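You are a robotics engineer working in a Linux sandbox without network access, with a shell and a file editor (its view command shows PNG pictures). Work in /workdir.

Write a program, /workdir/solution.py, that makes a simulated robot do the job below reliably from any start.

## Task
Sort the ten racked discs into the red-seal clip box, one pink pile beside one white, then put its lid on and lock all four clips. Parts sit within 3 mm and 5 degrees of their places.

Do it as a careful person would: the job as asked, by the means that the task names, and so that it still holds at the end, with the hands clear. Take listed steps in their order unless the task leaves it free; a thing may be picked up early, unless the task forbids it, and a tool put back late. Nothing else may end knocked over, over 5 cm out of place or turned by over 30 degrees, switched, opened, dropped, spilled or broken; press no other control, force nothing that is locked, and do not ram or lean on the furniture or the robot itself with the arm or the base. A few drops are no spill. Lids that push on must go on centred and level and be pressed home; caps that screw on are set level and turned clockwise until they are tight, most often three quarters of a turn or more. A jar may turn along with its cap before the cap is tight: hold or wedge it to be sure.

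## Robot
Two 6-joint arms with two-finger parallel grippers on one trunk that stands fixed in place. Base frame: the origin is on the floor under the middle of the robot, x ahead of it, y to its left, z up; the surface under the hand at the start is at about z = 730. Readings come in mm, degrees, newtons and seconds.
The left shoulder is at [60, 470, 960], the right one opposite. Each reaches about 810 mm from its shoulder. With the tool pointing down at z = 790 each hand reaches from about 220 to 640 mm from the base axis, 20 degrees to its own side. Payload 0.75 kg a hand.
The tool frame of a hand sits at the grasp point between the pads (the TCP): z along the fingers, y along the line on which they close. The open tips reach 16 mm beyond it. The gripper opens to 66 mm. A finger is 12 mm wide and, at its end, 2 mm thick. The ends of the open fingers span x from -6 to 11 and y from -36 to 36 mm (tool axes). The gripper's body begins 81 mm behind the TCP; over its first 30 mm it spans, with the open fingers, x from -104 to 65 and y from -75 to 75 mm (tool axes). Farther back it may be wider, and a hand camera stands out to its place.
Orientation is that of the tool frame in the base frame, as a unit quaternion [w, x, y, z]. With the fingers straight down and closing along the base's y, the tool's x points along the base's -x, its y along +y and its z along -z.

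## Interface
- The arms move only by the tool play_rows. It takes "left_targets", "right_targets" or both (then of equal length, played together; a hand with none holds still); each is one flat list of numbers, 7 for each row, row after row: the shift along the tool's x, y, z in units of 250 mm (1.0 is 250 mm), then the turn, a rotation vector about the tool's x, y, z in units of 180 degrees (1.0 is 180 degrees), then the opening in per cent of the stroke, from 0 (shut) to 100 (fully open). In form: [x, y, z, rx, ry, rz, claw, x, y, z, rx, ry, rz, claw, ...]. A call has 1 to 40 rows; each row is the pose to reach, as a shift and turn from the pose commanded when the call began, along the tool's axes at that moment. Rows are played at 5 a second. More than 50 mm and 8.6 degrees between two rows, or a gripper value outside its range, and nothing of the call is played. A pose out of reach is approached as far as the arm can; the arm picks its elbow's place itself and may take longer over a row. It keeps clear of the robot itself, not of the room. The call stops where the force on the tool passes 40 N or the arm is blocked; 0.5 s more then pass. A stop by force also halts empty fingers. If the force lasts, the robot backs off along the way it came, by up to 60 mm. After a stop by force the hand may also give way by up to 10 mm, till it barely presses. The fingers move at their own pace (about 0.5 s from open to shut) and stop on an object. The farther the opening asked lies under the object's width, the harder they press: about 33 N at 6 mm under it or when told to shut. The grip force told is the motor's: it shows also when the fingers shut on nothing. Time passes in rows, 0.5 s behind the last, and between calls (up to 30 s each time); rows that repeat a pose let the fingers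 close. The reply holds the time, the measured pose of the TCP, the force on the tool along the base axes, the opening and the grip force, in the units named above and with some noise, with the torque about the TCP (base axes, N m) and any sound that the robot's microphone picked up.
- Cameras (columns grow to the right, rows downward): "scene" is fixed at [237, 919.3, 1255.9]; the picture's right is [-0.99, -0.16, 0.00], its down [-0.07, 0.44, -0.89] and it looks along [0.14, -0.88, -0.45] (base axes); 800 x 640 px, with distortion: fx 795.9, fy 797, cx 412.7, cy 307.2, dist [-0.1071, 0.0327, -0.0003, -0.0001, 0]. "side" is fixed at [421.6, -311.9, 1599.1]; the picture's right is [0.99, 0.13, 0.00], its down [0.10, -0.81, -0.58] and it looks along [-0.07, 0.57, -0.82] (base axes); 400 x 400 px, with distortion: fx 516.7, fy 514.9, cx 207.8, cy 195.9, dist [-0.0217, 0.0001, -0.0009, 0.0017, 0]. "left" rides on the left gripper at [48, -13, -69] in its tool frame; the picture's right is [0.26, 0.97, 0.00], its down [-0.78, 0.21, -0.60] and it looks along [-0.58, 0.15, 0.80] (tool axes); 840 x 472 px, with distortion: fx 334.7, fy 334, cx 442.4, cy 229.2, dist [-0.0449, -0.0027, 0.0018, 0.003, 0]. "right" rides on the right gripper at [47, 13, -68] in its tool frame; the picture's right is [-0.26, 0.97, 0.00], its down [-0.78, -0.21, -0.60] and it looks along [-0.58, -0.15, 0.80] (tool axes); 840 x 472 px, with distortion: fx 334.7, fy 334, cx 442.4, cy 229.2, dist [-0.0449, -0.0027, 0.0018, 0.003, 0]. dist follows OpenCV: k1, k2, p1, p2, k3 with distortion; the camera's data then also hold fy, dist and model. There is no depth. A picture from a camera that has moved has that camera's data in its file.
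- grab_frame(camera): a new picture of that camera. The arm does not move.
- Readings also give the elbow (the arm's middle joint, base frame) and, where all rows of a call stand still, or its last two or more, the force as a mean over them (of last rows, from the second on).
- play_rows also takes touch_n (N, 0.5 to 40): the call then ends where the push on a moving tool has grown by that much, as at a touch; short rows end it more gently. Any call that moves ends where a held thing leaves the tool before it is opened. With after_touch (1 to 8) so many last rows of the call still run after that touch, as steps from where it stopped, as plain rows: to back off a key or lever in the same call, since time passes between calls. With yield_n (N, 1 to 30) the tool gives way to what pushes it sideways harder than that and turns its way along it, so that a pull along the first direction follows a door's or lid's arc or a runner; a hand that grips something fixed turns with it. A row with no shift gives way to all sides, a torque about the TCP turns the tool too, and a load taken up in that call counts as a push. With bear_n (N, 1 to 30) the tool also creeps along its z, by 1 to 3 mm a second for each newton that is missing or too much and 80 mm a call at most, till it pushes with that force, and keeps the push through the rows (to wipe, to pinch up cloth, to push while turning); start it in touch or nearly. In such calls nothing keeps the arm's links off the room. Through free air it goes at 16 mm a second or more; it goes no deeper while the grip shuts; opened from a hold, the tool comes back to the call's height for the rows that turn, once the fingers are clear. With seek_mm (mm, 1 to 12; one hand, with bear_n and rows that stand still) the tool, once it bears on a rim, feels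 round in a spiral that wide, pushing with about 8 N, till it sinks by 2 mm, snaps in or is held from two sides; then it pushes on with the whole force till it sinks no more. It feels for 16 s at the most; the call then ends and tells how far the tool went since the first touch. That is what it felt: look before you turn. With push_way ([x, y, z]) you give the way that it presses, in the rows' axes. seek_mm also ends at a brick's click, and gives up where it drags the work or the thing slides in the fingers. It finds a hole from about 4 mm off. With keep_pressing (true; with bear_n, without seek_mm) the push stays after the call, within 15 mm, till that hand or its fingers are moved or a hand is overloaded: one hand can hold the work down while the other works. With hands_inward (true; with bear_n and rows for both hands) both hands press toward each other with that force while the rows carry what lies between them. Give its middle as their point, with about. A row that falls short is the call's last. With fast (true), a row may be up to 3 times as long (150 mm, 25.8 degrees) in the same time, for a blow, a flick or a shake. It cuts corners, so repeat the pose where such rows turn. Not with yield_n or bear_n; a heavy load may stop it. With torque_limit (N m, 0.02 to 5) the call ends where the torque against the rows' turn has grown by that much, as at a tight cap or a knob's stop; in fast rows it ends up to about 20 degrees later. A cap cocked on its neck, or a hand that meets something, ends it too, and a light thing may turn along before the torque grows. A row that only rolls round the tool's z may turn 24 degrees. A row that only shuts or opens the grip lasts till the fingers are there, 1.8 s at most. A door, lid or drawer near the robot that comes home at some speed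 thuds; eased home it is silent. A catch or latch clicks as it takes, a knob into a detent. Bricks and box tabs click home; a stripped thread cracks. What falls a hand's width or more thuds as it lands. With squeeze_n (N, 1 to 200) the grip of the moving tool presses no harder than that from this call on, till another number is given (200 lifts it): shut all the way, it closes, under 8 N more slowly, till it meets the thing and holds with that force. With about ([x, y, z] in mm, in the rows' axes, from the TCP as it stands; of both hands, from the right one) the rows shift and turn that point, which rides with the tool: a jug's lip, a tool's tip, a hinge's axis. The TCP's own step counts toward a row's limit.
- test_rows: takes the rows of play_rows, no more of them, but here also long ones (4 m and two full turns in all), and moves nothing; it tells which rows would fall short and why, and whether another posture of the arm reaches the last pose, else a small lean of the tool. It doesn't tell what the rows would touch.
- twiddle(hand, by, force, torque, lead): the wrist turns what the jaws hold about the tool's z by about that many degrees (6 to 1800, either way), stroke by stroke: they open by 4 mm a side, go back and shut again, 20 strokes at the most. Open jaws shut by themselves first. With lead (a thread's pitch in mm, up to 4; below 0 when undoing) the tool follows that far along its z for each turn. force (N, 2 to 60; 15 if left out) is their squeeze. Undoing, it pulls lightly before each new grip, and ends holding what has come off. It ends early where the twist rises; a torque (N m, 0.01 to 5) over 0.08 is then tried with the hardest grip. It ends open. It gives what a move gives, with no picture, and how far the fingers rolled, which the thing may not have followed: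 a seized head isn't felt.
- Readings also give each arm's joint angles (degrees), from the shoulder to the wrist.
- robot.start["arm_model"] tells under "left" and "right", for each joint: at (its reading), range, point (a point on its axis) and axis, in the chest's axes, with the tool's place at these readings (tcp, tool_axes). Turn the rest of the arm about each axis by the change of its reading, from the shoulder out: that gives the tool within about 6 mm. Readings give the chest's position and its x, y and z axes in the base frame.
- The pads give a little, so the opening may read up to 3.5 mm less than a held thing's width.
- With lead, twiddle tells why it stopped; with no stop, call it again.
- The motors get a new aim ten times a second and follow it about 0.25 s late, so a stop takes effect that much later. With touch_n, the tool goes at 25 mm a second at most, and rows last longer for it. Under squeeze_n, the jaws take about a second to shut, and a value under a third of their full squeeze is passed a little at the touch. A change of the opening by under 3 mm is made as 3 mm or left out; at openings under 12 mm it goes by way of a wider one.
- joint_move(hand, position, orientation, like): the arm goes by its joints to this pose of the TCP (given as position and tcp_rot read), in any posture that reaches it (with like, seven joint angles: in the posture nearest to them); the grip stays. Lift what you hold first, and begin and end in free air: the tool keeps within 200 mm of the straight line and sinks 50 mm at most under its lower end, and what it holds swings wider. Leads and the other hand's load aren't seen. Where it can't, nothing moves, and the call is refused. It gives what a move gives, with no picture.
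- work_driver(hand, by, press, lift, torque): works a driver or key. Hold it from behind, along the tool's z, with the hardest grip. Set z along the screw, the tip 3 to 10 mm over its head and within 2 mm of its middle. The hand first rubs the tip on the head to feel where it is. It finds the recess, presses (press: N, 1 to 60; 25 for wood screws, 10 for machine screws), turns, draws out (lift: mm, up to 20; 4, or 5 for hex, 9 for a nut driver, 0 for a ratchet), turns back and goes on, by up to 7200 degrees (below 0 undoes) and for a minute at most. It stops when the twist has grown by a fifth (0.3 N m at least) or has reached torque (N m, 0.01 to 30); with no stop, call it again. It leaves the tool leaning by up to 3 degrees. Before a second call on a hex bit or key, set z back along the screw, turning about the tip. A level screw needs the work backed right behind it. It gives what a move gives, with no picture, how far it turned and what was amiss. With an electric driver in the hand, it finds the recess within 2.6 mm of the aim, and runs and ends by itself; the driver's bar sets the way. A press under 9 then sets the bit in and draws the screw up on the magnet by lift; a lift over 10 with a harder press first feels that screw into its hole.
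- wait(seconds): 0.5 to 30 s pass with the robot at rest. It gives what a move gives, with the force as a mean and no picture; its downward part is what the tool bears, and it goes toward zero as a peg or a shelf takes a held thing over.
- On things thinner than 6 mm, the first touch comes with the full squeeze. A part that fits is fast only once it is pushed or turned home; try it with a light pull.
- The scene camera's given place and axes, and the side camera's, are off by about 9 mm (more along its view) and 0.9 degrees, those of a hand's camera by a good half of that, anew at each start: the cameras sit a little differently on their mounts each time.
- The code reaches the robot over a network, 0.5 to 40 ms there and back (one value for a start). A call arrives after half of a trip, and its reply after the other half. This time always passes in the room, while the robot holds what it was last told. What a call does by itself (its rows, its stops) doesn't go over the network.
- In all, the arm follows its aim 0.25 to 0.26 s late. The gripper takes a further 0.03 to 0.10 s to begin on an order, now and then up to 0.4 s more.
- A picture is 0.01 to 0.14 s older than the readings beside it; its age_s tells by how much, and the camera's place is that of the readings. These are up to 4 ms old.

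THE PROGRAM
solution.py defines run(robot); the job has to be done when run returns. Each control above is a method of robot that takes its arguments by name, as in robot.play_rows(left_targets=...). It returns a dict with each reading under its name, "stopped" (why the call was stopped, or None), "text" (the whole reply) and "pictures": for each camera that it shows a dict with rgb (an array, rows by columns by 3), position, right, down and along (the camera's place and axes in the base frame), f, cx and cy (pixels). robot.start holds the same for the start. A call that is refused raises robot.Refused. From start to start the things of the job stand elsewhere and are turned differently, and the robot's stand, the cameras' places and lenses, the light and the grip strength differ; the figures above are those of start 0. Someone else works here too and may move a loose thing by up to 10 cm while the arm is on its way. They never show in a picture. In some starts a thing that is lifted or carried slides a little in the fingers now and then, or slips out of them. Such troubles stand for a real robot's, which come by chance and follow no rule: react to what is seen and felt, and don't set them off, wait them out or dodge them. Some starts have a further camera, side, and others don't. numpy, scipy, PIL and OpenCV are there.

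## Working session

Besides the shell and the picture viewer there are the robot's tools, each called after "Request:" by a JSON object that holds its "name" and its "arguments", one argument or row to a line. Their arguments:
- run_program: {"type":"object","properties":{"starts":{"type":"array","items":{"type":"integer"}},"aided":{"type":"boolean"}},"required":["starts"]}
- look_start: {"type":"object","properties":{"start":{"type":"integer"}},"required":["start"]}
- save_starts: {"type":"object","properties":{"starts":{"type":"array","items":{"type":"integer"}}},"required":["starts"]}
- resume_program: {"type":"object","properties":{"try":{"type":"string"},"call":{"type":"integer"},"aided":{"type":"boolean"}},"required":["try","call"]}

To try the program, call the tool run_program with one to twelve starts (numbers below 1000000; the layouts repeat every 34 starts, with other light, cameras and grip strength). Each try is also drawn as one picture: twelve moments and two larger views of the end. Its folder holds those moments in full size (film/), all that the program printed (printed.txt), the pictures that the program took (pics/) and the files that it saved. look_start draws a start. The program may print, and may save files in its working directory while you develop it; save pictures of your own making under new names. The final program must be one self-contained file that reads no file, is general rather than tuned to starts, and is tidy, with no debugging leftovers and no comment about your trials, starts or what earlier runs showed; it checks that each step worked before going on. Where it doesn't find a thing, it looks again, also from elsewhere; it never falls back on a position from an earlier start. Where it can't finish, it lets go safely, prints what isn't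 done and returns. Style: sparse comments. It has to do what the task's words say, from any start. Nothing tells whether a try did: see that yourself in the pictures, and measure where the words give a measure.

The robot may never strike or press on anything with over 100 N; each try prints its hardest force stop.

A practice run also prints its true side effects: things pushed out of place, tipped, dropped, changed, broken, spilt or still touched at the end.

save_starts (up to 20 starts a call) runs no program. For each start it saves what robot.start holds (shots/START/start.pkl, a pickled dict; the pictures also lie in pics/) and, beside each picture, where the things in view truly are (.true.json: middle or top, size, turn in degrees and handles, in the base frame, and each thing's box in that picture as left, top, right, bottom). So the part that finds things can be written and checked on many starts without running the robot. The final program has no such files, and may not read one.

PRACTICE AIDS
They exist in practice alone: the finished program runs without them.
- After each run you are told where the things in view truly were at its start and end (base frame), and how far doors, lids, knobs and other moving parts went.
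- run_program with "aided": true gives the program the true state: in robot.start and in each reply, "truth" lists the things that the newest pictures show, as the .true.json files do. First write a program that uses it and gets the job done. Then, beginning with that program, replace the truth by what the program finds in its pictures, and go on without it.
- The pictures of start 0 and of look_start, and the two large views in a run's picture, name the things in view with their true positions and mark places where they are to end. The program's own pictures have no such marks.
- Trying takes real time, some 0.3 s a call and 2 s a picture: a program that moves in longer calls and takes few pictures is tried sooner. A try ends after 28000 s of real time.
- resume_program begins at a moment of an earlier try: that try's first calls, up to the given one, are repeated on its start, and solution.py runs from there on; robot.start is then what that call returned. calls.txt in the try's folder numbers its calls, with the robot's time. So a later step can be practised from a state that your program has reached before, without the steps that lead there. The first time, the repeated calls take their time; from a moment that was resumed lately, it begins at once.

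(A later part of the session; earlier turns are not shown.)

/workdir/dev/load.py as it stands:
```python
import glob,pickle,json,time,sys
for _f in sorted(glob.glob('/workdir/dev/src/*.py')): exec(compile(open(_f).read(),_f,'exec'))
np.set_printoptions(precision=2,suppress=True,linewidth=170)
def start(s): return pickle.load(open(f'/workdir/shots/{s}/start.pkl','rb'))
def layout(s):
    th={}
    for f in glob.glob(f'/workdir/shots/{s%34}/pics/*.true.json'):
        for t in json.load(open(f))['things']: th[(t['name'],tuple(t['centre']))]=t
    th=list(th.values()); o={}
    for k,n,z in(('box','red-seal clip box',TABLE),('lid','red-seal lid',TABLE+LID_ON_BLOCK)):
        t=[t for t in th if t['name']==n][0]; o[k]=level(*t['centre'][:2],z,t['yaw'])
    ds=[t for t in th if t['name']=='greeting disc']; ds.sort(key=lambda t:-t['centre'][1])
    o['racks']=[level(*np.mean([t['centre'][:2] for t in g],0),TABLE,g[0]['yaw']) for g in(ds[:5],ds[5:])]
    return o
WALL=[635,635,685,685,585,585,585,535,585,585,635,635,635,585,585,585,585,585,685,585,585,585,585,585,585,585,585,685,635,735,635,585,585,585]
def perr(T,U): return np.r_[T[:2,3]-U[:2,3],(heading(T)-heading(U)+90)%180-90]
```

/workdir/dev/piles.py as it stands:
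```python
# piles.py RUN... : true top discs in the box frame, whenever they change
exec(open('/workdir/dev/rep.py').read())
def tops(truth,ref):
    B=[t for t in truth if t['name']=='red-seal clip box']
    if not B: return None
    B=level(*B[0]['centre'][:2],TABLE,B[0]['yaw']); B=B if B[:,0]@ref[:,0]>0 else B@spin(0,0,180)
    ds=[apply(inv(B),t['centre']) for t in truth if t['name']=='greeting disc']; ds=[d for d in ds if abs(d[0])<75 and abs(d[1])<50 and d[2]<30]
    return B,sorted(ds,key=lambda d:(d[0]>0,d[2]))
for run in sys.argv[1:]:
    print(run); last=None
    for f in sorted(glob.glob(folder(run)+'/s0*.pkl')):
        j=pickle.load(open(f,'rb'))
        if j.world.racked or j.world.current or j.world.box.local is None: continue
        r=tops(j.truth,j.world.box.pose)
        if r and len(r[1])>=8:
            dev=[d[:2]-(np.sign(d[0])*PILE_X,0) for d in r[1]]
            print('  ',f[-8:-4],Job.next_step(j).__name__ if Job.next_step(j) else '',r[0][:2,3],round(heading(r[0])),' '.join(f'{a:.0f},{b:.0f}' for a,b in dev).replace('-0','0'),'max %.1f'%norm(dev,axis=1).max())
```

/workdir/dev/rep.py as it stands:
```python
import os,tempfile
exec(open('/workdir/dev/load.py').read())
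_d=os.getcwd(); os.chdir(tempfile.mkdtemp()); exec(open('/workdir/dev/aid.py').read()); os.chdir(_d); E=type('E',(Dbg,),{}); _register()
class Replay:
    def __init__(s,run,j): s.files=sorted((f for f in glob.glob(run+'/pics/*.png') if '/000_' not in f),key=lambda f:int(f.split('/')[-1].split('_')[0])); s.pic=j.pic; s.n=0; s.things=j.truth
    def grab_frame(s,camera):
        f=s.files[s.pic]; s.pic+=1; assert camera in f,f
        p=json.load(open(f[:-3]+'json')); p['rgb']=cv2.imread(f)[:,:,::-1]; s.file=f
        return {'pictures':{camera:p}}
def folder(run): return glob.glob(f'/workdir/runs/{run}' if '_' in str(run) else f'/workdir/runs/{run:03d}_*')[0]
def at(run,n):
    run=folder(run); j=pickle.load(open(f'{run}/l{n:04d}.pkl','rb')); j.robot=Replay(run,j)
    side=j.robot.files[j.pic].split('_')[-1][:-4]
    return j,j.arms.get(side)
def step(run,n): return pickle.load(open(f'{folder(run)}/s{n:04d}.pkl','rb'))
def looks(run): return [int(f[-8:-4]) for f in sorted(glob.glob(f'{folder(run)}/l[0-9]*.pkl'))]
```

Request:
{"name": "run_program", "arguments": {
  "starts": [164,165,166,167,168,169,170,171,172,173,174,175],
  "aided": true
}}

```text
start 164: the program ran to its end; ended at 749 s after 610 calls; force stops 1, the hardest at 42 N; side effects: none; picture: runs/104_start164/film.png
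truly, at the start (base frame, mm): red-seal clip box middle [362.0, -11.0, 760.0], turned 8.0 degrees; greeting disc middle [383.0, 224.0, 775.0], turned -99.0 degrees; greeting disc middle [418.0, 219.0, 775.0], turned -99.0 degrees; greeting disc middle [454.0, 213.0, 775.0], turned -99.0 degrees; greeting disc middle [489.0, 207.0, 775.0], turned -99.0 degrees; greeting disc middle [525.0, 201.0, 775.0], turned -99.0 degrees; greeting disc middle [295.0, -157.0, 775.0], turned -101.0 degrees; greeting disc middle [330.0, -164.0, 775.0], turned -101.0 degrees; greeting disc middle [365.0, -171.0, 775.0], turned -101.0 degrees; greeting disc middle [401.0, -178.0, 775.0], turned -101.0 degrees; greeting disc middle [436.0, -185.0, 775.0], turned -101.0 degrees; red-seal lid middle [530.0, 26.0, 776.0], turned -91.0 degrees; disc rack middle [365.0, -171.0, 744.0], turned -101.0 degrees; red lid one-dot clip middle [528.0, -66.0, 780.0], turned to 0.0 degrees (shut 90.0, open 0.0); red lid four-dot clip middle [465.0, 27.0, 780.0], turned to 0.0 degrees (shut 90.0, open 0.0); red lid three-dot clip middle [531.0, 119.0, 780.0], turned to 0.0 degrees (shut 90.0, open 0.0)
truly, at the end (base frame, mm): red-seal clip box middle [363.0, -15.0, 760.0], turned 8.0 degrees; greeting disc middle [395.0, -11.0, 736.0], turned 111.0 degrees; greeting disc middle [330.0, -27.0, 734.0], turned 93.0 degrees; greeting disc middle [398.0, -11.0, 733.0], turned -85.0 degrees; greeting disc middle [398.0, -11.0, 734.0], turned -84.0 degrees; greeting disc middle [330.0, -27.0, 733.0], turned -71.0 degrees; greeting disc middle [329.0, -27.0, 738.0], turned -70.0 degrees; greeting disc middle [397.0, -8.0, 737.0], turned -85.0 degrees; greeting disc middle [328.0, -24.0, 736.0],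 turned -71.0 degrees; greeting disc middle [397.0, -8.0, 740.0], turned -84.0 degrees; greeting disc middle [396.0, -9.0, 739.0], turned -86.0 degrees; red-seal lid middle [363.0, -15.0, 792.0], turned -172.0 degrees
truly, parts that move: red lid one-dot clip turns from 90 (shut) to 0 (open) degrees: 0 at the start, 0 to 90 on the way, 90 at the end; red lid four-dot clip turns from 90 (shut) to 0 (open) degrees: 0 at the start, 0 to 90 on the way, 90 at the end; red lid three-dot clip turns from 90 (shut) to 0 (open) degrees: 0 at the start, 0 to 90 on the way, 90 at the end; red lid two-dot clip turns from 90 (shut) to 0 (open) degrees: 0 at the start, 0 to 90 on the way, 90 at the end

start 165: the program ran to its end; ended at 886 s after 661 calls; force stops 0; side effects: none; picture: runs/104_start165/film.png
truly, at the start (base frame, mm): red-seal clip box middle [419.0, 150.0, 760.0], turned -92.0 degrees; greeting disc middle [412.0, 322.0, 775.0], turned -97.0 degrees; greeting disc middle [448.0, 318.0, 775.0], turned -97.0 degrees; greeting disc middle [484.0, 313.0, 775.0], turned -97.0 degrees; greeting disc middle [519.0, 308.0, 775.0], turned -97.0 degrees; greeting disc middle [555.0, 304.0, 775.0], turned -97.0 degrees; greeting disc middle [428.0, -75.0, 775.0], turned -120.0 degrees; greeting disc middle [460.0, -93.0, 775.0], turned -120.0 degrees; greeting disc middle [491.0, -110.0, 775.0], turned -120.0 degrees; greeting disc middle [522.0, -128.0, 775.0], turned -120.0 degrees; greeting disc middle [553.0, -146.0, 775.0], turned -120.0 degrees; red-seal lid middle [585.0, 96.0, 776.0], turned -88.0 degrees; disc rack middle [484.0, 313.0, 744.0], turned -97.0 degrees; red lid three-dot clip middle [582.0, 189.0, 780.0], turned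 to 0.0 degrees (shut 90.0, open 0.0); red lid four-dot clip middle [520.0, 94.0, 780.0], turned to 0.0 degrees (shut 90.0, open 0.0); disc rack middle [491.0, -110.0, 744.0], turned -120.0 degrees
truly, at the end (base frame, mm): red-seal clip box middle [407.0, 161.0, 760.0], turned -91.0 degrees; greeting disc middle [407.0, 196.0, 736.0], turned -174.0 degrees; greeting disc middle [406.0, 126.0, 735.0], turned 172.0 degrees; greeting disc middle [407.0, 197.0, 733.0], turned -8.0 degrees; greeting disc middle [406.0, 197.0, 734.0], turned -173.0 degrees; greeting disc middle [407.0, 126.0, 733.0], turned 172.0 degrees; greeting disc middle [407.0, 126.0, 737.0], turned 127.0 degrees; greeting disc middle [407.0, 197.0, 737.0], turned -129.0 degrees; greeting disc middle [406.0, 126.0, 736.0], turned 127.0 degrees; greeting disc middle [406.0, 197.0, 739.0], turned -141.0 degrees; greeting disc middle [406.0, 196.0, 740.0], turned -140.0 degrees; red-seal lid middle [407.0, 161.0, 792.0], turned -90.0 degrees; red lid three-dot clip middle [407.0, 244.0, 785.0], turned to 90.0 degrees (shut 90.0, open 0.0); disc rack middle [481.0, 314.0, 744.0], turned -96.0 degrees; red lid four-dot clip middle [352.0, 161.0, 785.0], turned to 90.0 degrees (shut 90.0, open 0.0)
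truly, parts that move: red lid three-dot clip turns from 90 (shut) to 0 (open) degrees: 0 at the start, 0 to 90 on the way, 90 at the end; red lid four-dot clip turns from 90 (shut) to 0 (open) degrees: 0 at the start, 0 to 90 on the way, 90 at the end; red lid one-dot clip turns from 90 (shut) to 0 (open) degrees: 0 at the start, 0 to 90 on the way, 90 at the end; red lid two-dot clip turns from 90 (shut) to 0 (open) degrees: 0 at the start, 0 to 90 on the way, 90 at the end

start 166: the program ran to its end; ended at 831 s after 651 calls; force stops 0; side effects: none; picture: runs/104_start166/film.png
truly, at the start (base frame, mm): red-seal clip box middle [386.0, 133.0, 760.0], turned -77.0 degrees; greeting disc middle [333.0, 296.0, 775.0], turned -84.0 degrees; greeting disc middle [369.0, 300.0, 775.0], turned -84.0 degrees; greeting disc middle [405.0, 304.0, 775.0], turned -84.0 degrees; greeting disc middle [441.0, 308.0, 775.0], turned -84.0 degrees; greeting disc middle [476.0, 312.0, 775.0], turned -84.0 degrees; greeting disc middle [352.0, -79.0, 775.0], turned -93.0 degrees; greeting disc middle [388.0, -81.0, 775.0], turned -93.0 degrees; greeting disc middle [424.0, -83.0, 775.0], turned -93.0 degrees; greeting disc middle [460.0, -85.0, 775.0], turned -93.0 degrees; greeting disc middle [496.0, -87.0, 775.0], turned -93.0 degrees; red-seal lid middle [558.0, 124.0, 776.0], turned -106.0 degrees; disc rack middle [424.0, -83.0, 744.0], turned -93.0 degrees; disc rack middle [405.0, 304.0, 744.0], turned -84.0 degrees; red lid one-dot clip middle [532.0, 36.0, 780.0], turned to 0.0 degrees (shut 90.0, open 0.0); red lid three-dot clip middle [584.0, 213.0, 780.0], turned to 0.0 degrees (shut 90.0, open 0.0)
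truly, at the end (base frame, mm): red-seal clip box middle [381.0, 135.0, 760.0], turned -78.0 degrees; greeting disc middle [374.0, 170.0, 734.0], turned -162.0 degrees; greeting disc middle [389.0, 101.0, 735.0], turned 19.0 degrees; greeting disc middle [376.0, 170.0, 733.0], turned -161.0 degrees; greeting disc middle [376.0, 170.0, 736.0], turned -161.0 degrees; greeting disc middle [389.0, 100.0, 733.0], turned 20.0 degrees; greeting disc middle [389.0, 100.0, 736.0], turned -11.0 degrees; greeting disc middle [374.0, 169.0, 737.0], turned 158.0 degrees; greeting disc middle [390.0, 101.0, 737.0], turned -146.0 degrees; greeting disc middle [374.0, 170.0, 739.0], turned 154.0 degrees; greeting disc middle [373.0, 169.0, 740.0], turned -131.0 degrees; red-seal lid middle [381.0, 135.0, 792.0], turned -79.0 degrees; red lid three-dot clip middle [365.0, 216.0, 785.0], turned to 90.0 degrees (shut 90.0, open 0.0); disc rack middle [409.0, 305.0, 744.0], turned -83.0 degrees
truly, parts that move: red lid one-dot clip turns from 90 (shut) to 0 (open) degrees: 0 at the start, 0 to 90 on the way, 90 at the end; red lid three-dot clip turns from 90 (shut) to 0 (open) degrees: 0 at the start, 0 to 90 on the way, 90 at the end; red lid four-dot clip turns from 90 (shut) to 0 (open) degrees: 0 at the start, 0 to 90 on the way, 90 at the end; red lid two-dot clip turns from 90 (shut) to 0 (open) degrees: 0 at the start, 0 to 90 on the way, 90 at the end

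start 167: the program ran to its end; ended at 743 s after 596 calls; force stops 0; side effects: none; picture: runs/104_start167/film.png
truly, at the start (base frame, mm): red-seal clip box middle [332.0, 216.0, 760.0], turned -113.0 degrees; greeting disc middle [367.0, 373.0, 775.0], turned -70.0 degrees; greeting disc middle [401.0, 385.0, 775.0], turned -70.0 degrees; greeting disc middle [435.0, 398.0, 775.0], turned -70.0 degrees; greeting disc middle [469.0, 410.0, 775.0], turned -70.0 degrees; greeting disc middle [502.0, 422.0, 775.0], turned -70.0 degrees; greeting disc middle [283.0, -50.0, 775.0], turned -59.0 degrees; greeting disc middle [314.0, -32.0, 775.0], turned -59.0 degrees; greeting disc middle [345.0, -13.0, 775.0], turned -59.0 degrees; greeting disc middle [376.0, 5.0, 775.0], turned -59.0 degrees; greeting disc middle [407.0, 23.0, 775.0], turned -59.0 degrees; red-seal lid middle [505.0, 188.0, 776.0], turned -94.0 degrees; disc rack middle [345.0, -13.0, 744.0], turned -59.0 degrees; red lid one-dot clip middle [499.0, 95.0, 780.0], turned to 0.0 degrees (shut 90.0, open 0.0); red lid four-dot clip middle [440.0, 192.0, 780.0], turned to 0.0 degrees (shut 90.0, open 0.0); disc rack middle [435.0, 398.0, 744.0], turned -70.0 degrees
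truly, at the end (base frame, mm): red-seal clip box middle [330.0, 223.0, 760.0], turned -113.0 degrees; greeting disc middle [343.0, 256.0, 739.0], turned -31.0 degrees; greeting disc middle [316.0, 190.0, 735.0], turned -15.0 degrees; greeting disc middle [344.0, 256.0, 733.0], turned -31.0 degrees; greeting disc middle [343.0, 255.0, 740.0], turned -31.0 degrees; greeting disc middle [316.0, 190.0, 737.0], turned 162.0 degrees; greeting disc middle [316.0, 191.0, 736.0], turned -21.0 degrees; greeting disc middle [343.0, 256.0, 736.0], turned -27.0 degrees; greeting disc middle [316.0, 190.0, 733.0], turned -14.0 degrees; greeting disc middle [342.0, 254.0, 734.0], turned -30.0 degrees; greeting disc middle [343.0, 256.0, 737.0], turned -31.0 degrees; red-seal lid middle [330.0, 223.0, 792.0], turned -113.0 degrees; red lid three-dot clip middle [362.0, 299.0, 785.0], turned to 90.0 degrees (shut 90.0, open 0.0); red lid four-dot clip middle [279.0, 244.0, 785.0], turned to 90.0 degrees (shut 90.0, open 0.0); disc rack middle [438.0, 399.0, 744.0], turned -69.0 degrees; red lid two-dot clip middle [381.0, 202.0, 785.0], turned to 90.0 degrees (shut 90.0, open 0.0)
truly, parts that move: red lid one-dot clip turns from 90 (shut) to 0 (open) degrees: 0 at the start, 0 to 90 on the way, 90 at the end; red lid four-dot clip turns from 90 (shut) to 0 (open) degrees: 0 at the start, 0 to 90 on the way, 90 at the end; red lid three-dot clip turns from 90 (shut) to 0 (open) degrees: 0 at the start, 0 to 90 on the way, 90 at the end; red lid two-dot clip turns from 90 (shut) to 0 (open) degrees: 0 at the start, 0 to 90 on the way, 90 at the end

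start 168: the program ran to its end; ended at 730 s after 586 calls; force stops 0; side effects: none; picture: runs/104_start168/film.png
truly, at the start (base frame, mm): red-seal clip box middle [296.0, 59.0, 760.0], turned -103.0 degrees; greeting disc middle [293.0, 236.0, 775.0], turned -58.0 degrees; greeting disc middle [324.0, 255.0, 775.0], turned -58.0 degrees; greeting disc middle [354.0, 274.0, 775.0], turned -58.0 degrees; greeting disc middle [384.0, 293.0, 775.0], turned -58.0 degrees; greeting disc middle [415.0, 313.0, 775.0], turned -58.0 degrees; greeting disc middle [260.0, -111.0, 775.0], turned -92.0 degrees; greeting disc middle [296.0, -112.0, 775.0], turned -92.0 degrees; greeting disc middle [332.0, -113.0, 775.0], turned -92.0 degrees; greeting disc middle [368.0, -114.0, 775.0], turned -92.0 degrees; greeting disc middle [404.0, -115.0, 775.0], turned -92.0 degrees; red-seal lid middle [450.0, 84.0, 776.0], turned -99.0 degrees; red lid three-dot clip middle [464.0, 176.0, 780.0], turned to 0.0 degrees (shut 90.0, open 0.0); red lid four-dot clip middle [386.0, 94.0, 780.0], turned to 0.0 degrees (shut 90.0, open 0.0); disc rack middle [332.0, -113.0, 744.0], turned -92.0 degrees; red lid one-dot clip middle [436.0, -7.0, 780.0], turned to 0.0 degrees (shut 90.0, open 0.0)
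truly, at the end (base frame, mm): red-seal clip box middle [290.0, 66.0, 760.0], turned -103.0 degrees; greeting disc middle [296.0, 100.0, 734.0], turned -21.0 degrees; greeting disc middle [281.0, 32.0, 735.0], turned -7.0 degrees; greeting disc middle [297.0, 101.0, 733.0], turned -21.0 degrees; greeting disc middle [297.0, 101.0, 736.0], turned -20.0 degrees; greeting disc middle [281.0, 31.0, 733.0], turned -7.0 degrees; greeting disc middle [280.0, 32.0, 736.0], turned -28.0 degrees; greeting disc middle [297.0, 100.0, 737.0], turned 9.0 degrees; greeting disc middle [281.0, 32.0, 737.0], turned -36.0 degrees; greeting disc middle [297.0, 101.0, 739.0], turned 7.0 degrees; greeting disc middle [297.0, 101.0, 740.0], turned 20.0 degrees; red-seal lid middle [290.0, 66.0, 792.0], turned -102.0 degrees; disc rack middle [354.0, 275.0, 744.0], turned -58.0 degrees; red lid three-dot clip middle [308.0, 147.0, 785.0], turned to 90.0 degrees (shut 90.0, open 0.0)
truly, parts that move: red lid three-dot clip turns from 90 (shut) to 0 (open) degrees: 0 at the start, 0 to 90 on the way, 90 at the end; red lid four-dot clip turns from 90 (shut) to 0 (open) degrees: 0 at the start, 0 to 90 on the way, 90 at the end; red lid one-dot clip turns from 90 (shut) to 0 (open) degrees: 0 at the start, 0 to 90 on the way, 90 at the end; red lid two-dot clip turns from 90 (shut) to 0 (open) degrees: 0 at the start, 0 to 90 on the way, 90 at the end

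start 169: the program ran to its end; ended at 771 s after 626 calls; force stops 0; side effects: none; picture: runs/104_start169/film.png
truly, at the start (base frame, mm): red-seal clip box middle [346.0, 82.0, 760.0], turned 121.0 degrees; greeting disc middle [318.0, 341.0, 775.0], turned -120.0 degrees; greeting disc middle [350.0, 323.0, 775.0], turned -120.0 degrees; greeting disc middle [381.0, 305.0, 775.0], turned -120.0 degrees; greeting disc middle [412.0, 287.0, 775.0], turned -120.0 degrees; greeting disc middle [443.0, 269.0, 775.0], turned -120.0 degrees; greeting disc middle [253.0, -128.0, 775.0], turned -74.0 degrees; greeting disc middle [288.0, -119.0, 775.0], turned -74.0 degrees; greeting disc middle [323.0, -109.0, 775.0], turned -74.0 degrees; greeting disc middle [357.0, -99.0, 775.0], turned -74.0 degrees; greeting disc middle [392.0, -89.0, 775.0], turned -74.0 degrees; red-seal lid middle [496.0, 118.0, 776.0], turned -79.0 degrees; red lid three-dot clip middle [479.0, 209.0, 780.0], turned to 0.0 degrees (shut 90.0, open 0.0); red lid four-dot clip middle [433.0, 106.0, 780.0], turned to 0.0 degrees (shut 90.0, open 0.0); disc rack middle [323.0, -109.0, 744.0], turned -74.0 degrees; disc rack middle [381.0, 305.0, 744.0], turned -120.0 degrees
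truly, at the end (base frame, mm): red-seal clip box middle [342.0, 87.0, 760.0], turned 122.0 degrees; greeting disc middle [323.0, 117.0, 736.0], turned -141.0 degrees; greeting disc middle [361.0, 56.0, 735.0], turned -156.0 degrees; greeting disc middle [324.0, 117.0, 733.0], turned -140.0 degrees; greeting disc middle [323.0, 117.0, 734.0], turned -140.0 degrees; greeting disc middle [361.0, 56.0, 733.0], turned -156.0 degrees; greeting disc middle [361.0, 56.0, 737.0], turned 24.0 degrees; greeting disc middle [323.0, 117.0, 737.0], turned 44.0 degrees; greeting disc middle [361.0, 56.0, 736.0], turned 23.0 degrees; greeting disc middle [323.0, 117.0, 739.0], turned 39.0 degrees; greeting disc middle [323.0, 117.0, 740.0], turned 54.0 degrees; red-seal lid middle [342.0, 87.0, 792.0], turned -58.0 degrees; disc rack middle [385.0, 304.0, 744.0], turned -119.0 degrees; red lid three-dot clip middle [298.0, 157.0, 785.0], turned to 90.0 degrees (shut 90.0, open 0.0)
truly, parts that move: red lid three-dot clip turns from 90 (shut) to 0 (open) degrees: 0 at the start, 0 to 90 on the way, 90 at the end; red lid four-dot clip turns from 90 (shut) to 0 (open) degrees: 0 at the start, 0 to 90 on the way, 90 at the end; red lid two-dot clip turns from 90 (shut) to 0 (open) degrees: 0 at the start, 0 to 90 on the way, 90 at the end; red lid one-dot clip turns from 90 (shut) to 0 (open) degrees: 0 at the start, 0 to 90 on the way, 90 at the end

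start 170: the program ran to its end; ended at 780 s after 642 calls; force stops 0; side effects: none; picture: runs/104_start170/film.png
truly, at the start (base frame, mm): red-seal clip box middle [394.0, 158.0, 760.0], turned -133.0 degrees; greeting disc middle [428.0, 398.0, 775.0], turned -115.0 degrees; greeting disc middle [461.0, 383.0, 775.0], turned -115.0 degrees; greeting disc middle [494.0, 368.0, 775.0], turned -115.0 degrees; greeting disc middle [526.0, 353.0, 775.0], turned -115.0 degrees; greeting disc middle [559.0, 338.0, 775.0], turned -115.0 degrees; greeting disc middle [327.0, -4.0, 775.0], turned -90.0 degrees; greeting disc middle [363.0, -4.0, 775.0], turned -90.0 degrees; greeting disc middle [399.0, -4.0, 775.0], turned -90.0 degrees; greeting disc middle [435.0, -5.0, 775.0], turned -90.0 degrees; greeting disc middle [471.0, -5.0, 775.0], turned -90.0 degrees; red-seal lid middle [564.0, 180.0, 776.0], turned -96.0 degrees; disc rack middle [399.0, -4.0, 744.0], turned -90.0 degrees; disc rack middle [494.0, 368.0, 744.0], turned -115.0 degrees; red lid three-dot clip middle [574.0, 272.0, 780.0], turned to 0.0 degrees (shut 90.0, open 0.0); red lid four-dot clip middle [500.0, 187.0, 780.0], turned to 0.0 degrees (shut 90.0, open 0.0)
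truly, at the end (base frame, mm): red-seal clip box middle [380.0, 155.0, 760.0], turned -120.0 degrees; greeting disc middle [400.0, 185.0, 736.0], turned 159.0 degrees; greeting disc middle [361.0, 125.0, 733.0], turned 138.0 degrees; greeting disc middle [400.0, 185.0, 733.0], turned 159.0 degrees; greeting disc middle [401.0, 184.0, 734.0], turned 158.0 degrees; greeting disc middle [361.0, 124.0, 737.0], turned 1.0 degrees; greeting disc middle [362.0, 124.0, 736.0], turned -41.0 degrees; greeting disc middle [399.0, 185.0, 737.0], turned -27.0 degrees; greeting disc middle [362.0, 124.0, 735.0], turned -38.0 degrees; greeting disc middle [399.0, 184.0, 739.0], turned -18.0 degrees; greeting disc middle [398.0, 183.0, 740.0], turned -18.0 degrees; red-seal lid middle [380.0, 155.0, 792.0], turned -119.0 degrees; red lid three-dot clip middle [420.0, 228.0, 785.0], turned to 90.0 degrees (shut 90.0, open 0.0); red lid four-dot clip middle [332.0, 182.0, 785.0], turned to 90.0 degrees (shut 90.0, open 0.0); disc rack middle [495.0, 368.0, 744.0], turned -114.0 degrees
truly, parts that move: red lid three-dot clip turns from 90 (shut) to 0 (open) degrees: 0 at the start, 0 to 90 on the way, 90 at the end; red lid four-dot clip turns from 90 (shut) to 0 (open) degrees: 0 at the start, 0 to 90 on the way, 90 at the end; red lid one-dot clip turns from 90 (shut) to 0 (open) degrees: 0 at the start, 0 to 90 on the way, 90 at the end; red lid two-dot clip turns from 90 (shut) to 0 (open) degrees: 0 at the start, 0 to 90 on the way, 90 at the end

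start 171: the program ran to its end; ended at 812 s after 647 calls; force stops 0; side effects: none; picture: runs/104_start171/film.png
truly, at the start (base frame, mm): red-seal clip box middle [351.0, 53.0, 760.0], turned 103.0 degrees; greeting disc middle [378.0, 261.0, 775.0], turned -88.0 degrees; greeting disc middle [414.0, 262.0, 775.0], turned -88.0 degrees; greeting disc middle [450.0, 263.0, 775.0], turned -88.0 degrees; greeting disc middle [486.0, 264.0, 775.0], turned -88.0 degrees; greeting disc middle [522.0, 266.0, 775.0], turned -88.0 degrees; greeting disc middle [350.0, -175.0, 775.0], turned -82.0 degrees; greeting disc middle [386.0, -171.0, 775.0], turned -82.0 degrees; greeting disc middle [421.0, -166.0, 775.0], turned -82.0 degrees; greeting disc middle [457.0, -161.0, 775.0], turned -82.0 degrees; greeting disc middle [493.0, -156.0, 775.0], turned -82.0 degrees; red-seal lid middle [548.0, 42.0, 776.0], turned -75.0 degrees; red lid four-dot clip middle [485.0, 26.0, 780.0], turned to 0.0 degrees (shut 90.0, open 0.0); red lid three-dot clip middle [524.0, 132.0, 780.0], turned to 0.0 degrees (shut 90.0, open 0.0); disc rack middle [450.0, 263.0, 744.0], turned -88.0 degrees; lid block middle [548.0, 42.0, 752.0], turned -75.0 degrees
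truly, at the end (base frame, mm): red-seal clip box middle [345.0, 37.0, 760.0], turned 103.0 degrees; greeting disc middle [337.0, 71.0, 736.0], turned -160.0 degrees; greeting disc middle [352.0, 2.0, 733.0], turned 21.0 degrees; greeting disc middle [337.0, 71.0, 733.0], turned -159.0 degrees; greeting disc middle [336.0, 71.0, 734.0], turned -159.0 degrees; greeting disc middle [352.0, 2.0, 735.0], turned 20.0 degrees; greeting disc middle [352.0, 2.0, 736.0], turned -15.0 degrees; greeting disc middle [337.0, 70.0, 737.0], turned -159.0 degrees; greeting disc middle [352.0, 3.0, 738.0], turned -29.0 degrees; greeting disc middle [337.0, 71.0, 739.0], turned -159.0 degrees; greeting disc middle [336.0, 69.0, 740.0], turned -160.0 degrees; red-seal lid middle [345.0, 37.0, 792.0], turned -77.0 degrees; disc rack middle [449.0, 264.0, 744.0], turned -88.0 degrees
truly, parts that move: red lid four-dot clip turns from 90 (shut) to 0 (open) degrees: 0 at the start, 0 to 90 on the way, 90 at the end; red lid three-dot clip turns from 90 (shut) to 0 (open) degrees: 0 at the start, 0 to 90 on the way, 90 at the end; red lid one-dot clip turns from 90 (shut) to 0 (open) degrees: 0 at the start, 0 to 90 on the way, 90 at the end; red lid two-dot clip turns from 90 (shut) to 0 (open) degrees: 0 at the start, 0 to 90 on the way, 90 at the end

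start 172: the program ran to its end; ended at 1076 s after 797 calls; force stops 1, the hardest at 40 N; side effects: none; picture: runs/104_start172/film.png
truly, at the start (base frame, mm): red-seal clip box middle [442.0, 104.0, 760.0], turned -79.0 degrees; greeting disc middle [416.0, 279.0, 775.0], turned -72.0 degrees; greeting disc middle [450.0, 290.0, 775.0], turned -72.0 degrees; greeting disc middle [484.0, 301.0, 775.0], turned -72.0 degrees; greeting disc middle [519.0, 311.0, 775.0], turned -72.0 degrees; greeting disc middle [553.0, 322.0, 775.0], turned -72.0 degrees; greeting disc middle [456.0, -69.0, 775.0], turned -124.0 degrees; greeting disc middle [486.0, -89.0, 775.0], turned -124.0 degrees; greeting disc middle [516.0, -109.0, 775.0], turned -124.0 degrees; greeting disc middle [546.0, -128.0, 775.0], turned -124.0 degrees; greeting disc middle [576.0, -148.0, 775.0], turned -124.0 degrees; red-seal lid middle [577.0, 119.0, 776.0], turned -79.0 degrees; red lid four-dot clip middle [513.0, 107.0, 780.0], turned to 0.0 degrees (shut 90.0, open 0.0); red lid three-dot clip middle [560.0, 210.0, 780.0], turned to 0.0 degrees (shut 90.0, open 0.0); disc rack middle [484.0, 301.0, 744.0], turned -72.0 degrees; lid block middle [577.0, 119.0, 752.0], turned -79.0 degrees
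truly, at the end (base frame, mm): red-seal clip box middle [447.0, 108.0, 760.0], turned -81.0 degrees; greeting disc middle [441.0, 142.0, 736.0], turned 8.0 degrees; greeting disc middle [451.0, 72.0, 733.0], turned 19.0 degrees; greeting disc middle [441.0, 142.0, 733.0], turned 9.0 degrees; greeting disc middle [441.0, 142.0, 734.0], turned 8.0 degrees; greeting disc middle [450.0, 72.0, 735.0], turned 20.0 degrees; greeting disc middle [449.0, 72.0, 737.0], turned 151.0 degrees; greeting disc middle [441.0, 141.0, 739.0], turned -125.0 degrees; greeting disc middle [450.0, 72.0, 736.0], turned 153.0 degrees; greeting disc middle [441.0, 141.0, 737.0], turned -122.0 degrees; greeting disc middle [441.0, 140.0, 740.0], turned 104.0 degrees; red-seal lid middle [447.0, 107.0, 792.0], turned -81.0 degrees
truly, parts that move: red lid four-dot clip turns from 90 (shut) to 0 (open) degrees: 0 at the start, 0 to 90 on the way, 90 at the end; red lid three-dot clip turns from 90 (shut) to 0 (open) degrees: 0 at the start, 0 to 90 on the way, 90 at the end; red lid one-dot clip turns from 90 (shut) to 0 (open) degrees: 0 at the start, 0 to 90 on the way, 90 at the end; red lid two-dot clip turns from 90 (shut) to 0 (open) degrees: 0 at the start, 0 to 90 on the way, 90 at the end
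Trying again: the lid is not seated

start 173: the program ran to its end; ended at 763 s after 613 calls; force stops 0; side effects: none; picture: runs/104_start173/film.png
truly, at the start (base frame, mm): red-seal clip box middle [419.0, 99.0, 760.0], turned 113.0 degrees; greeting disc middle [385.0, 361.0, 775.0], turned -96.0 degrees; greeting disc middle [421.0, 357.0, 775.0], turned -96.0 degrees; greeting disc middle [457.0, 354.0, 775.0], turned -96.0 degrees; greeting disc middle [492.0, 350.0, 775.0], turned -96.0 degrees; greeting disc middle [528.0, 347.0, 775.0], turned -96.0 degrees; greeting disc middle [358.0, -89.0, 775.0], turned -83.0 degrees; greeting disc middle [394.0, -85.0, 775.0], turned -83.0 degrees; greeting disc middle [429.0, -81.0, 775.0], turned -83.0 degrees; greeting disc middle [465.0, -76.0, 775.0], turned -83.0 degrees; greeting disc middle [501.0, -72.0, 775.0], turned -83.0 degrees; red-seal lid middle [598.0, 167.0, 776.0], turned -83.0 degrees; disc rack middle [457.0, 354.0, 744.0], turned -96.0 degrees; red lid three-dot clip middle [587.0, 258.0, 780.0], turned to 0.0 degrees (shut 90.0, open 0.0); red lid four-dot clip middle [534.0, 158.0, 780.0], turned to 0.0 degrees (shut 90.0, open 0.0); disc rack middle [429.0, -81.0, 744.0], turned -83.0 degrees
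truly, at the end (base frame, mm): red-seal clip box middle [406.0, 107.0, 760.0], turned 113.0 degrees; greeting disc middle [393.0, 140.0, 736.0], turned -150.0 degrees; greeting disc middle [421.0, 75.0, 733.0], turned 30.0 degrees; greeting disc middle [393.0, 140.0, 733.0], turned -150.0 degrees; greeting disc middle [393.0, 140.0, 734.0], turned -150.0 degrees; greeting disc middle [420.0, 75.0, 734.0], turned -167.0 degrees; greeting disc middle [420.0, 77.0, 737.0], turned -1.0 degrees; greeting disc middle [393.0, 141.0, 738.0], turned 45.0 degrees; greeting disc middle [420.0, 75.0, 736.0], turned 0.0 degrees; greeting disc middle [393.0, 141.0, 739.0], turned -180.0 degrees; greeting disc middle [392.0, 141.0, 740.0], turned 56.0 degrees; red-seal lid middle [406.0, 107.0, 792.0], turned -67.0 degrees; disc rack middle [459.0, 354.0, 744.0], turned -95.0 degrees; red lid three-dot clip middle [375.0, 184.0, 785.0], turned to 90.0 degrees (shut 90.0, open 0.0)
truly, parts that move: red lid three-dot clip turns from 90 (shut) to 0 (open) degrees: 0 at the start, 0 to 90 on the way, 90 at the end; red lid four-dot clip turns from 90 (shut) to 0 (open) degrees: 0 at the start, 0 to 90 on the way, 90 at the end; red lid one-dot clip turns from 90 (shut) to 0 (open) degrees: 0 at the start, 0 to 90 on the way, 90 at the end; red lid two-dot clip turns from 90 (shut) to 0 (open) degrees: 0 at the start, 0 to 90 on the way, 90 at the end

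start 174: the program ran to its end; ended at 773 s after 628 calls; force stops 0; side effects: none; picture: runs/104_start174/film.png
truly, at the start (base frame, mm): red-seal clip box middle [344.0, 28.0, 760.0], turned -156.0 degrees; greeting disc middle [329.0, 292.0, 775.0], turned -86.0 degrees; greeting disc middle [365.0, 294.0, 775.0], turned -86.0 degrees; greeting disc middle [401.0, 296.0, 775.0], turned -86.0 degrees; greeting disc middle [437.0, 299.0, 775.0], turned -86.0 degrees; greeting disc middle [473.0, 301.0, 775.0], turned -86.0 degrees; greeting disc middle [238.0, -112.0, 775.0], turned -99.0 degrees; greeting disc middle [274.0, -118.0, 775.0], turned -99.0 degrees; greeting disc middle [309.0, -123.0, 775.0], turned -99.0 degrees; greeting disc middle [345.0, -129.0, 775.0], turned -99.0 degrees; greeting disc middle [380.0, -135.0, 775.0], turned -99.0 degrees; red-seal lid middle [511.0, 55.0, 776.0], turned -73.0 degrees; disc rack middle [309.0, -123.0, 744.0], turned -99.0 degrees; red lid three-dot clip middle [484.0, 143.0, 780.0], turned to 0.0 degrees (shut 90.0, open 0.0); red lid four-dot clip middle [449.0, 36.0, 780.0], turned to 0.0 degrees (shut 90.0, open 0.0); red lid one-dot clip middle [538.0, -34.0, 780.0], turned to 0.0 degrees (shut 90.0, open 0.0)
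truly, at the end (base frame, mm): red-seal clip box middle [350.0, 30.0, 760.0], turned -154.0 degrees; greeting disc middle [382.0, 46.0, 736.0], turned -71.0 degrees; greeting disc middle [318.0, 14.0, 734.0], turned -56.0 degrees; greeting disc middle [381.0, 46.0, 733.0], turned -73.0 degrees; greeting disc middle [382.0, 45.0, 734.0], turned -72.0 degrees; greeting disc middle [318.0, 13.0, 733.0], turned -57.0 degrees; greeting disc middle [319.0, 14.0, 736.0], turned -76.0 degrees; greeting disc middle [381.0, 44.0, 737.0], turned -42.0 degrees; greeting disc middle [318.0, 14.0, 737.0], turned -87.0 degrees; greeting disc middle [380.0, 45.0, 739.0], turned -42.0 degrees; greeting disc middle [382.0, 46.0, 740.0], turned -76.0 degrees; red-seal lid middle [350.0, 30.0, 792.0], turned -155.0 degrees; disc rack middle [400.0, 297.0, 744.0], turned -85.0 degrees
truly, parts that move: red lid three-dot clip turns from 90 (shut) to 0 (open) degrees: 0 at the start, 0 to 90 on the way, 90 at the end; red lid four-dot clip turns from 90 (shut) to 0 (open) degrees: 0 at the start, 0 to 90 on the way, 90 at the end; red lid one-dot clip turns from 90 (shut) to 0 (open) degrees: 0 at the start, 0 to 90 on the way, 90 at the end; red lid two-dot clip turns from 90 (shut) to 0 (open) degrees: 0 at the start, 0 to 90 on the way, 90 at the end

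start 175: the program ran to its end; ended at 723 s after 583 calls; force stops 0; side effects: none; picture: runs/104_start175/film.png
truly, at the start (base frame, mm): red-seal clip box middle [328.0, 109.0, 760.0], turned -126.0 degrees; greeting disc middle [238.0, 319.0, 775.0], turned -83.0 degrees; greeting disc middle [274.0, 323.0, 775.0], turned -83.0 degrees; greeting disc middle [310.0, 328.0, 775.0], turned -83.0 degrees; greeting disc middle [345.0, 332.0, 775.0], turned -83.0 degrees; greeting disc middle [381.0, 337.0, 775.0], turned -83.0 degrees; greeting disc middle [268.0, -64.0, 775.0], turned -82.0 degrees; greeting disc middle [304.0, -60.0, 775.0], turned -82.0 degrees; greeting disc middle [339.0, -55.0, 775.0], turned -82.0 degrees; greeting disc middle [375.0, -50.0, 775.0], turned -82.0 degrees; greeting disc middle [411.0, -45.0, 775.0], turned -82.0 degrees; red-seal lid middle [499.0, 141.0, 776.0], turned -84.0 degrees; disc rack middle [339.0, -55.0, 744.0], turned -82.0 degrees; red lid one-dot clip middle [509.0, 49.0, 780.0], turned to 0.0 degrees (shut 90.0, open 0.0); red lid four-dot clip middle [435.0, 135.0, 780.0], turned to 0.0 degrees (shut 90.0, open 0.0); disc rack middle [310.0, 328.0, 744.0], turned -83.0 degrees
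truly, at the end (base frame, mm): red-seal clip box middle [331.0, 110.0, 760.0], turned -121.0 degrees; greeting disc middle [350.0, 140.0, 734.0], turned -39.0 degrees; greeting disc middle [315.0, 80.0, 734.0], turned -22.0 degrees; greeting disc middle [351.0, 139.0, 733.0], turned -39.0 degrees; greeting disc middle [351.0, 140.0, 736.0], turned -40.0 degrees; greeting disc middle [314.0, 80.0, 736.0], turned -21.0 degrees; greeting disc middle [314.0, 80.0, 737.0], turned -28.0 degrees; greeting disc middle [350.0, 140.0, 737.0], turned -32.0 degrees; greeting disc middle [317.0, 79.0, 733.0], turned -38.0 degrees; greeting disc middle [340.0, 124.0, 739.0], turned -35.0 degrees; greeting disc middle [339.0, 124.0, 740.0], turned -37.0 degrees; red-seal lid middle [331.0, 111.0, 792.0], turned -121.0 degrees; disc rack middle [309.0, 329.0, 744.0], turned -82.0 degrees; red lid three-dot clip middle [374.0, 181.0, 785.0], turned to 90.0 degrees (shut 90.0, open 0.0); red lid four-dot clip middle [284.0, 139.0, 785.0], turned to 90.0 degrees (shut 90.0, open 0.0)
truly, parts that move: red lid one-dot clip turns from 90 (shut) to 0 (open) degrees: 0 at the start, 0 to 90 on the way, 90 at the end; red lid four-dot clip turns from 90 (shut) to 0 (open) degrees: 0 at the start, 0 to 90 on the way, 90 at the end; red lid three-dot clip turns from 90 (shut) to 0 (open) degrees: 0 at the start, 0 to 90 on the way, 90 at the end; red lid two-dot clip turns from 90 (shut) to 0 (open) degrees: 0 at the start, 0 to 90 on the way, 90 at the end
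```

```bash
cd /workdir; python3 dev/sumr.py 104 | sed -E "s/ +/ /g; s/lock_c//g; s/heard.*//" | cut -c1-230; grep -h "play_rows" runs/104_start164/log.txt runs/104_start172/log.txt | grep -v " None " | cut -c1-200
```

```text
104_start164 steps 35 #599 inspect t=716 misfit ['4.5', '3.6', '1.2', '0.6'] 
 pick_l:3.0 lay_li(0mm 0d):3.0 seat_l(0mm 0d):3.0 (3mm 1d):3.1 (1mm 0d):2.2 (1mm 0d):3.5 (8mm 0d):8.8 inspec(2mm 1d):7.4
 1,1 0,1 0,0 -1,1 0,0 1,0 -3,0 0,0 -1,-1 0,0
 1,-7 1,-7 -1,-4 0,-7 0,-1 0,-1 -3,0 -1,2 -2,1 -1,2
104_start165 steps 40 #652 inspect t=863 misfit ['3.1', '2.4'] 
 pick_l:1.4 lay_li(0mm 0d):1.4 seat_l(0mm 0d):1.4 (3mm 0d):1.4 (15mm 0d):1.5 (2mm 0d):1.3 (4mm 2d):1.2 inspec(2mm 1d):1.8
 0,0 -1,1 -1,1 -1,0 0,0 1,1 0,0 0,0 0,1 1,1
 0,-1 0,0 0,0 0,-1 1,1 1,2 0,1 1,1 1,2 0,2
104_start166 steps 36 #639 inspect t=794 misfit ['3.4', '2.9', '0.4', '0.9'] 
 pick_l:3.1 lay_li(0mm 0d):3.1 seat_l(0mm 0d):3.1 (4mm 1d):2.7 (2mm 1d):2.1 (2mm 0d):2.1 (1mm 1d):1.7 inspec(1mm 0d):2.4
 0,1 2,1 0,1 -1,0 1,0 1,2 1,0 0,2 1,2 0,3
 -1,-1 0,-1 -1,-1 0,-2 0,-2 0,0 0,-2 -1,0 0,0 0,1
104_start167 steps 35 #584 inspect t=709 misfit ['5.9', '3.6', '3.2', '1.7'] 
 pick_l:1.7 lay_li(0mm 0d):1.7 seat_l(0mm 0d):1.7 (1mm 0d):2.3 (3mm 0d):2.3 (2mm 1d):1.6 (2mm 1d):2.3 inspec(2mm 0d):2.3
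 -1,0 -1,0 0,0 -1,0 1,0 -2,0 1,0 1,0 1,0 -1,1
 -1,0 -1,0 0,0 -1,0 1,0 -2,1 0,1 0,1 0,1 -1,1
104_start168 steps 35 #574 inspect t=695 misfit ['5.8', '3.2', '1.7'] 
 pick_l:2.1 lay_li(0mm 0d):2.1 seat_l(0mm 0d):2.1 (3mm 0d):2.1 (0mm 0d):1.7 (3mm 1d):2.3 (2mm 1d):2.0 inspec(8mm 0d):2.1
 -1,2 -1,2 -1,2 0,2 -1,1 -1,1 -1,1 -1,1 0,1 -1,1
 -1,1 0,1 0,2 0,1 0,1 -1,2 0,1 -1,1 0,1 0,1
104_start169 steps 35 #615 inspect t=742 misfit ['3.4', '3.0', '0.6'] 
 pick_l:1.3 lay_li(0mm 0d):1.3 seat_l(0mm 0d):1.3 (0mm 0d):1.3 (2mm 1d):1.1 (3mm 1d):1.3 (2mm 0d):1.3 inspec(1mm 0d):1.1
 0,0 0,0 -1,1 -1,1 1,0 0,0 1,0 0,0 1,0 1,0
 -1,0 -1,0 -1,0 -1,0 0,-1 0,0 0,0 0,0 0,0 0,0
104_start170 steps 35 #630 inspect t=744 misfit ['5.7', '5.0', '4.3', '3.1', '2.9', '1.9'] 
 pick_l:1.6 lay_li(0mm 0d):1.6 seat_l(0mm 0d):1.6 (2mm 1d):1.9 (1mm 1d):1.2 (1mm 1d):1.4 (14mm 13d):4.3 inspec(1mm 1d):3.7
 -1,1 0,0 0,0 -1,1 1,-1 -1,-1 1,-1 0,0 0,2 0,2
 0,1 -1,0 -1,0 -1,1 1,-2 0,-4 1,-2 0,-1 -1,-2 -2,-2
104_start171 steps 35 #636 inspect t=780 misfit ['5.8', '3.4', '0.8', '0.7'] 
 pick_l:1.8 lay_li(0mm 0d):1.8 seat_l(0mm 0d):1.8 (2mm 0d):2.6 (20mm 0d):2.6 (1mm 0d):2.6 (2mm 0d):1.8 inspec(2mm 0d):2.6
 0,1 1,1 1,1 1,1 1,0 1,1 1,0 0,0 0,0 -1,1
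 0,1 0,1 0,1 1,1 0,0 0,1 0,0 -1,0 0,0 -2,2
104_start172 steps 43 #784 inspect t=1037 misfit ['3.7', '3.3', '3.6', '4.0', '4.9', '5.9', '3.6', '1.2'] 
 #609 seat_lid TROUBLE the lid is not seated
 pick_l:1.9 lay_li(0mm 0d):1.9 seat_l(0mm 0d):1.9 pick_l(7mm 3d):3.3 lay_li(0mm 1d):3.9 seat_l(0mm 0d):3.9 (1mm 0d):4.0 (1mm 1d):3.5 (1mm 1d):4.0 (4mm 1d):3.5 inspec(0mm 0d):3.7
 -1,-2 0,-1 0,-1 0,0 0,0 0,1 0,1 0,1 0,1 0,1
 -1,2 -1,3 -1,3 -1,4 -1,1 -1,1 -1,1 -2,1 -2,1 -3,1
104_start173 steps 35 #602 inspect t=733 misfit ['6.3', '3.3', '0.4', '0.5'] 
 pick_l:2.5 lay_li(0mm 0d):2.5 seat_l(0mm 0d):2.5 (2mm 1d):2.3 (1mm 1d):2.5 (18mm 0d):1.5 (2mm 1d):1.8 inspec(1mm 1d):2.5
 0,-1 0,0 1,-1 2,-1 1,0 1,0 0,-1 1,0 1,0 1,0
 0,-1 0,0 0,0 2,-1 0,-1 0,-1 0,-1 1,-1 1,-1 1,0
104_start174 steps 35 #617 inspect t=739 misfit ['4.3', '3.7', '1.2', '0.5'] 
 pick_l:2.2 lay_li(1mm 0d):1.9 seat_l(0mm 0d):1.9 (5mm 0d):2.1 (2mm 1d):1.8 (0mm 0d):1.8 (0mm 1d):2.2 inspec(1mm 1d):1.8
 -1,-1 -1,-1 0,-1 -1,-1 0,1 0,0 0,0 -1,0 -2,0 0,1
 -1,-1 0,0 0,-1 0,0 0,1 0,-1 0,0 -1,-1 -2,0 0,0
104_start175 steps 35 #572 inspect t=689 misfit ['5.4', '3.8', '0.7'] 
 pick_l:2.8 lay_li(0mm 0d):2.8 seat_l(0mm 0d):2.8 (0mm 0d):2.8 (2mm 1d):2.4 (1mm 1d):3.0 (3mm 0d):3.8 inspec(7mm 5d):19.2
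 -1,0 -1,2 -1,2 0,1 1,1 -1,2 1,1 0,2 0,2 0,2
 2,-4 1,-2 1,-1 1,-1 0,-2 0,-1 1,-2 0,-1 -19,-1 -19,0
   #582 play_rows stopped in row 11 (left hand): the force on the tool passed its limit at 42 N (the readings are from after the stop); the commanded pose is now the measured one ['heard: click', 'sto
   #781 play_rows stopped in row 3 (left hand): the force on the tool passed its limit at 40 N (the readings are from after the stop); the commanded pose is now the measured one ['heard: click', 'stop
```

```bash
cd /workdir && cat dev/rep.py dev/piles.py | head -50; sed -n 560,575p runs/104_start175/calls.txt | tr '\n' ';'
```

```text
import os,tempfile
exec(open('/workdir/dev/load.py').read())
_d=os.getcwd(); os.chdir(tempfile.mkdtemp()); exec(open('/workdir/dev/aid.py').read()); os.chdir(_d); E=type('E',(Dbg,),{}); _register()
class Replay:
    def __init__(s,run,j): s.files=sorted((f for f in glob.glob(run+'/pics/*.png') if '/000_' not in f),key=lambda f:int(f.split('/')[-1].split('_')[0])); s.pic=j.pic; s.n=0; s.things=j.truth
    def grab_frame(s,camera):
        f=s.files[s.pic]; s.pic+=1; assert camera in f,f
        p=json.load(open(f[:-3]+'json')); p['rgb']=cv2.imread(f)[:,:,::-1]; s.file=f
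        return {'pictures':{camera:p}}
def folder(run): return glob.glob(f'/workdir/runs/{run}' if '_' in str(run) else f'/workdir/runs/{run:03d}_*')[0]
def at(run,n):
    run=folder(run); j=pickle.load(open(f'{run}/l{n:04d}.pkl','rb')); j.robot=Replay(run,j)
    side=j.robot.files[j.pic].split('_')[-1][:-4]
    return j,j.arms.get(side)
def step(run,n): return pickle.load(open(f'{folder(run)}/s{n:04d}.pkl','rb'))
def looks(run): return [int(f[-8:-4]) for f in sorted(glob.glob(f'{folder(run)}/l[0-9]*.pkl'))]
# piles.py RUN... : true top discs in the box frame, whenever they change
exec(open('/workdir/dev/rep.py').read())
def tops(truth,ref):
    B=[t for t in truth if t['name']=='red-seal clip box']
    if not B: return None
    B=level(*B[0]['centre'][:2],TABLE,B[0]['yaw']); B=B if B[:,0]@ref[:,0]>0 else B@spin(0,0,180)
    ds=[apply(inv(B),t['centre']) for t in truth if t['name']=='greeting disc']; ds=[d for d in ds if abs(d[0])<75 and abs(d[1])<50 and d[2]<30]
    return B,sorted(ds,key=lambda d:(d[0]>0,d[2]))
for run in sys.argv[1:]:
    print(run); last=None
    for f in sorted(glob.glob(folder(run)+'/s0*.pkl')):
        j=pickle.load(open(f,'rb'))
        if j.world.racked or j.world.current or j.world.box.local is None: continue
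        r=tops(j.truth,j.world.box.pose)
        if r and len(r[1])>=8:
            dev=[d[:2]-(np.sign(d[0])*PILE_X,0) for d in r[1]]
            print('  ',f[-8:-4],Job.next_step(j).__name__ if Job.next_step(j) else '',r[0][:2,3],round(heading(r[0])),' '.join(f'{a:.0f},{b:.0f}' for a,b in dev).replace('-0','0'),'max %.1f'%norm(dev,axis=1).max())
560 671.3 s grab_frame;561 672.7 s play_rows;562 673.9 s play_rows;563 675.0 s play_rows;564 675.0 s grab_frame;565 676.2 s play_rows;566 677.4 s play_rows;567 678.5 s play_rows;568 686.0 s play_rows;569 687.2 s play_rows;570 687.9 s play_rows;571 689.2 s play_rows;572 689.3 s grab_frame;573 695.0 s play_rows;574 695.0 s grab_frame;575 698.5 s play_rows;
```

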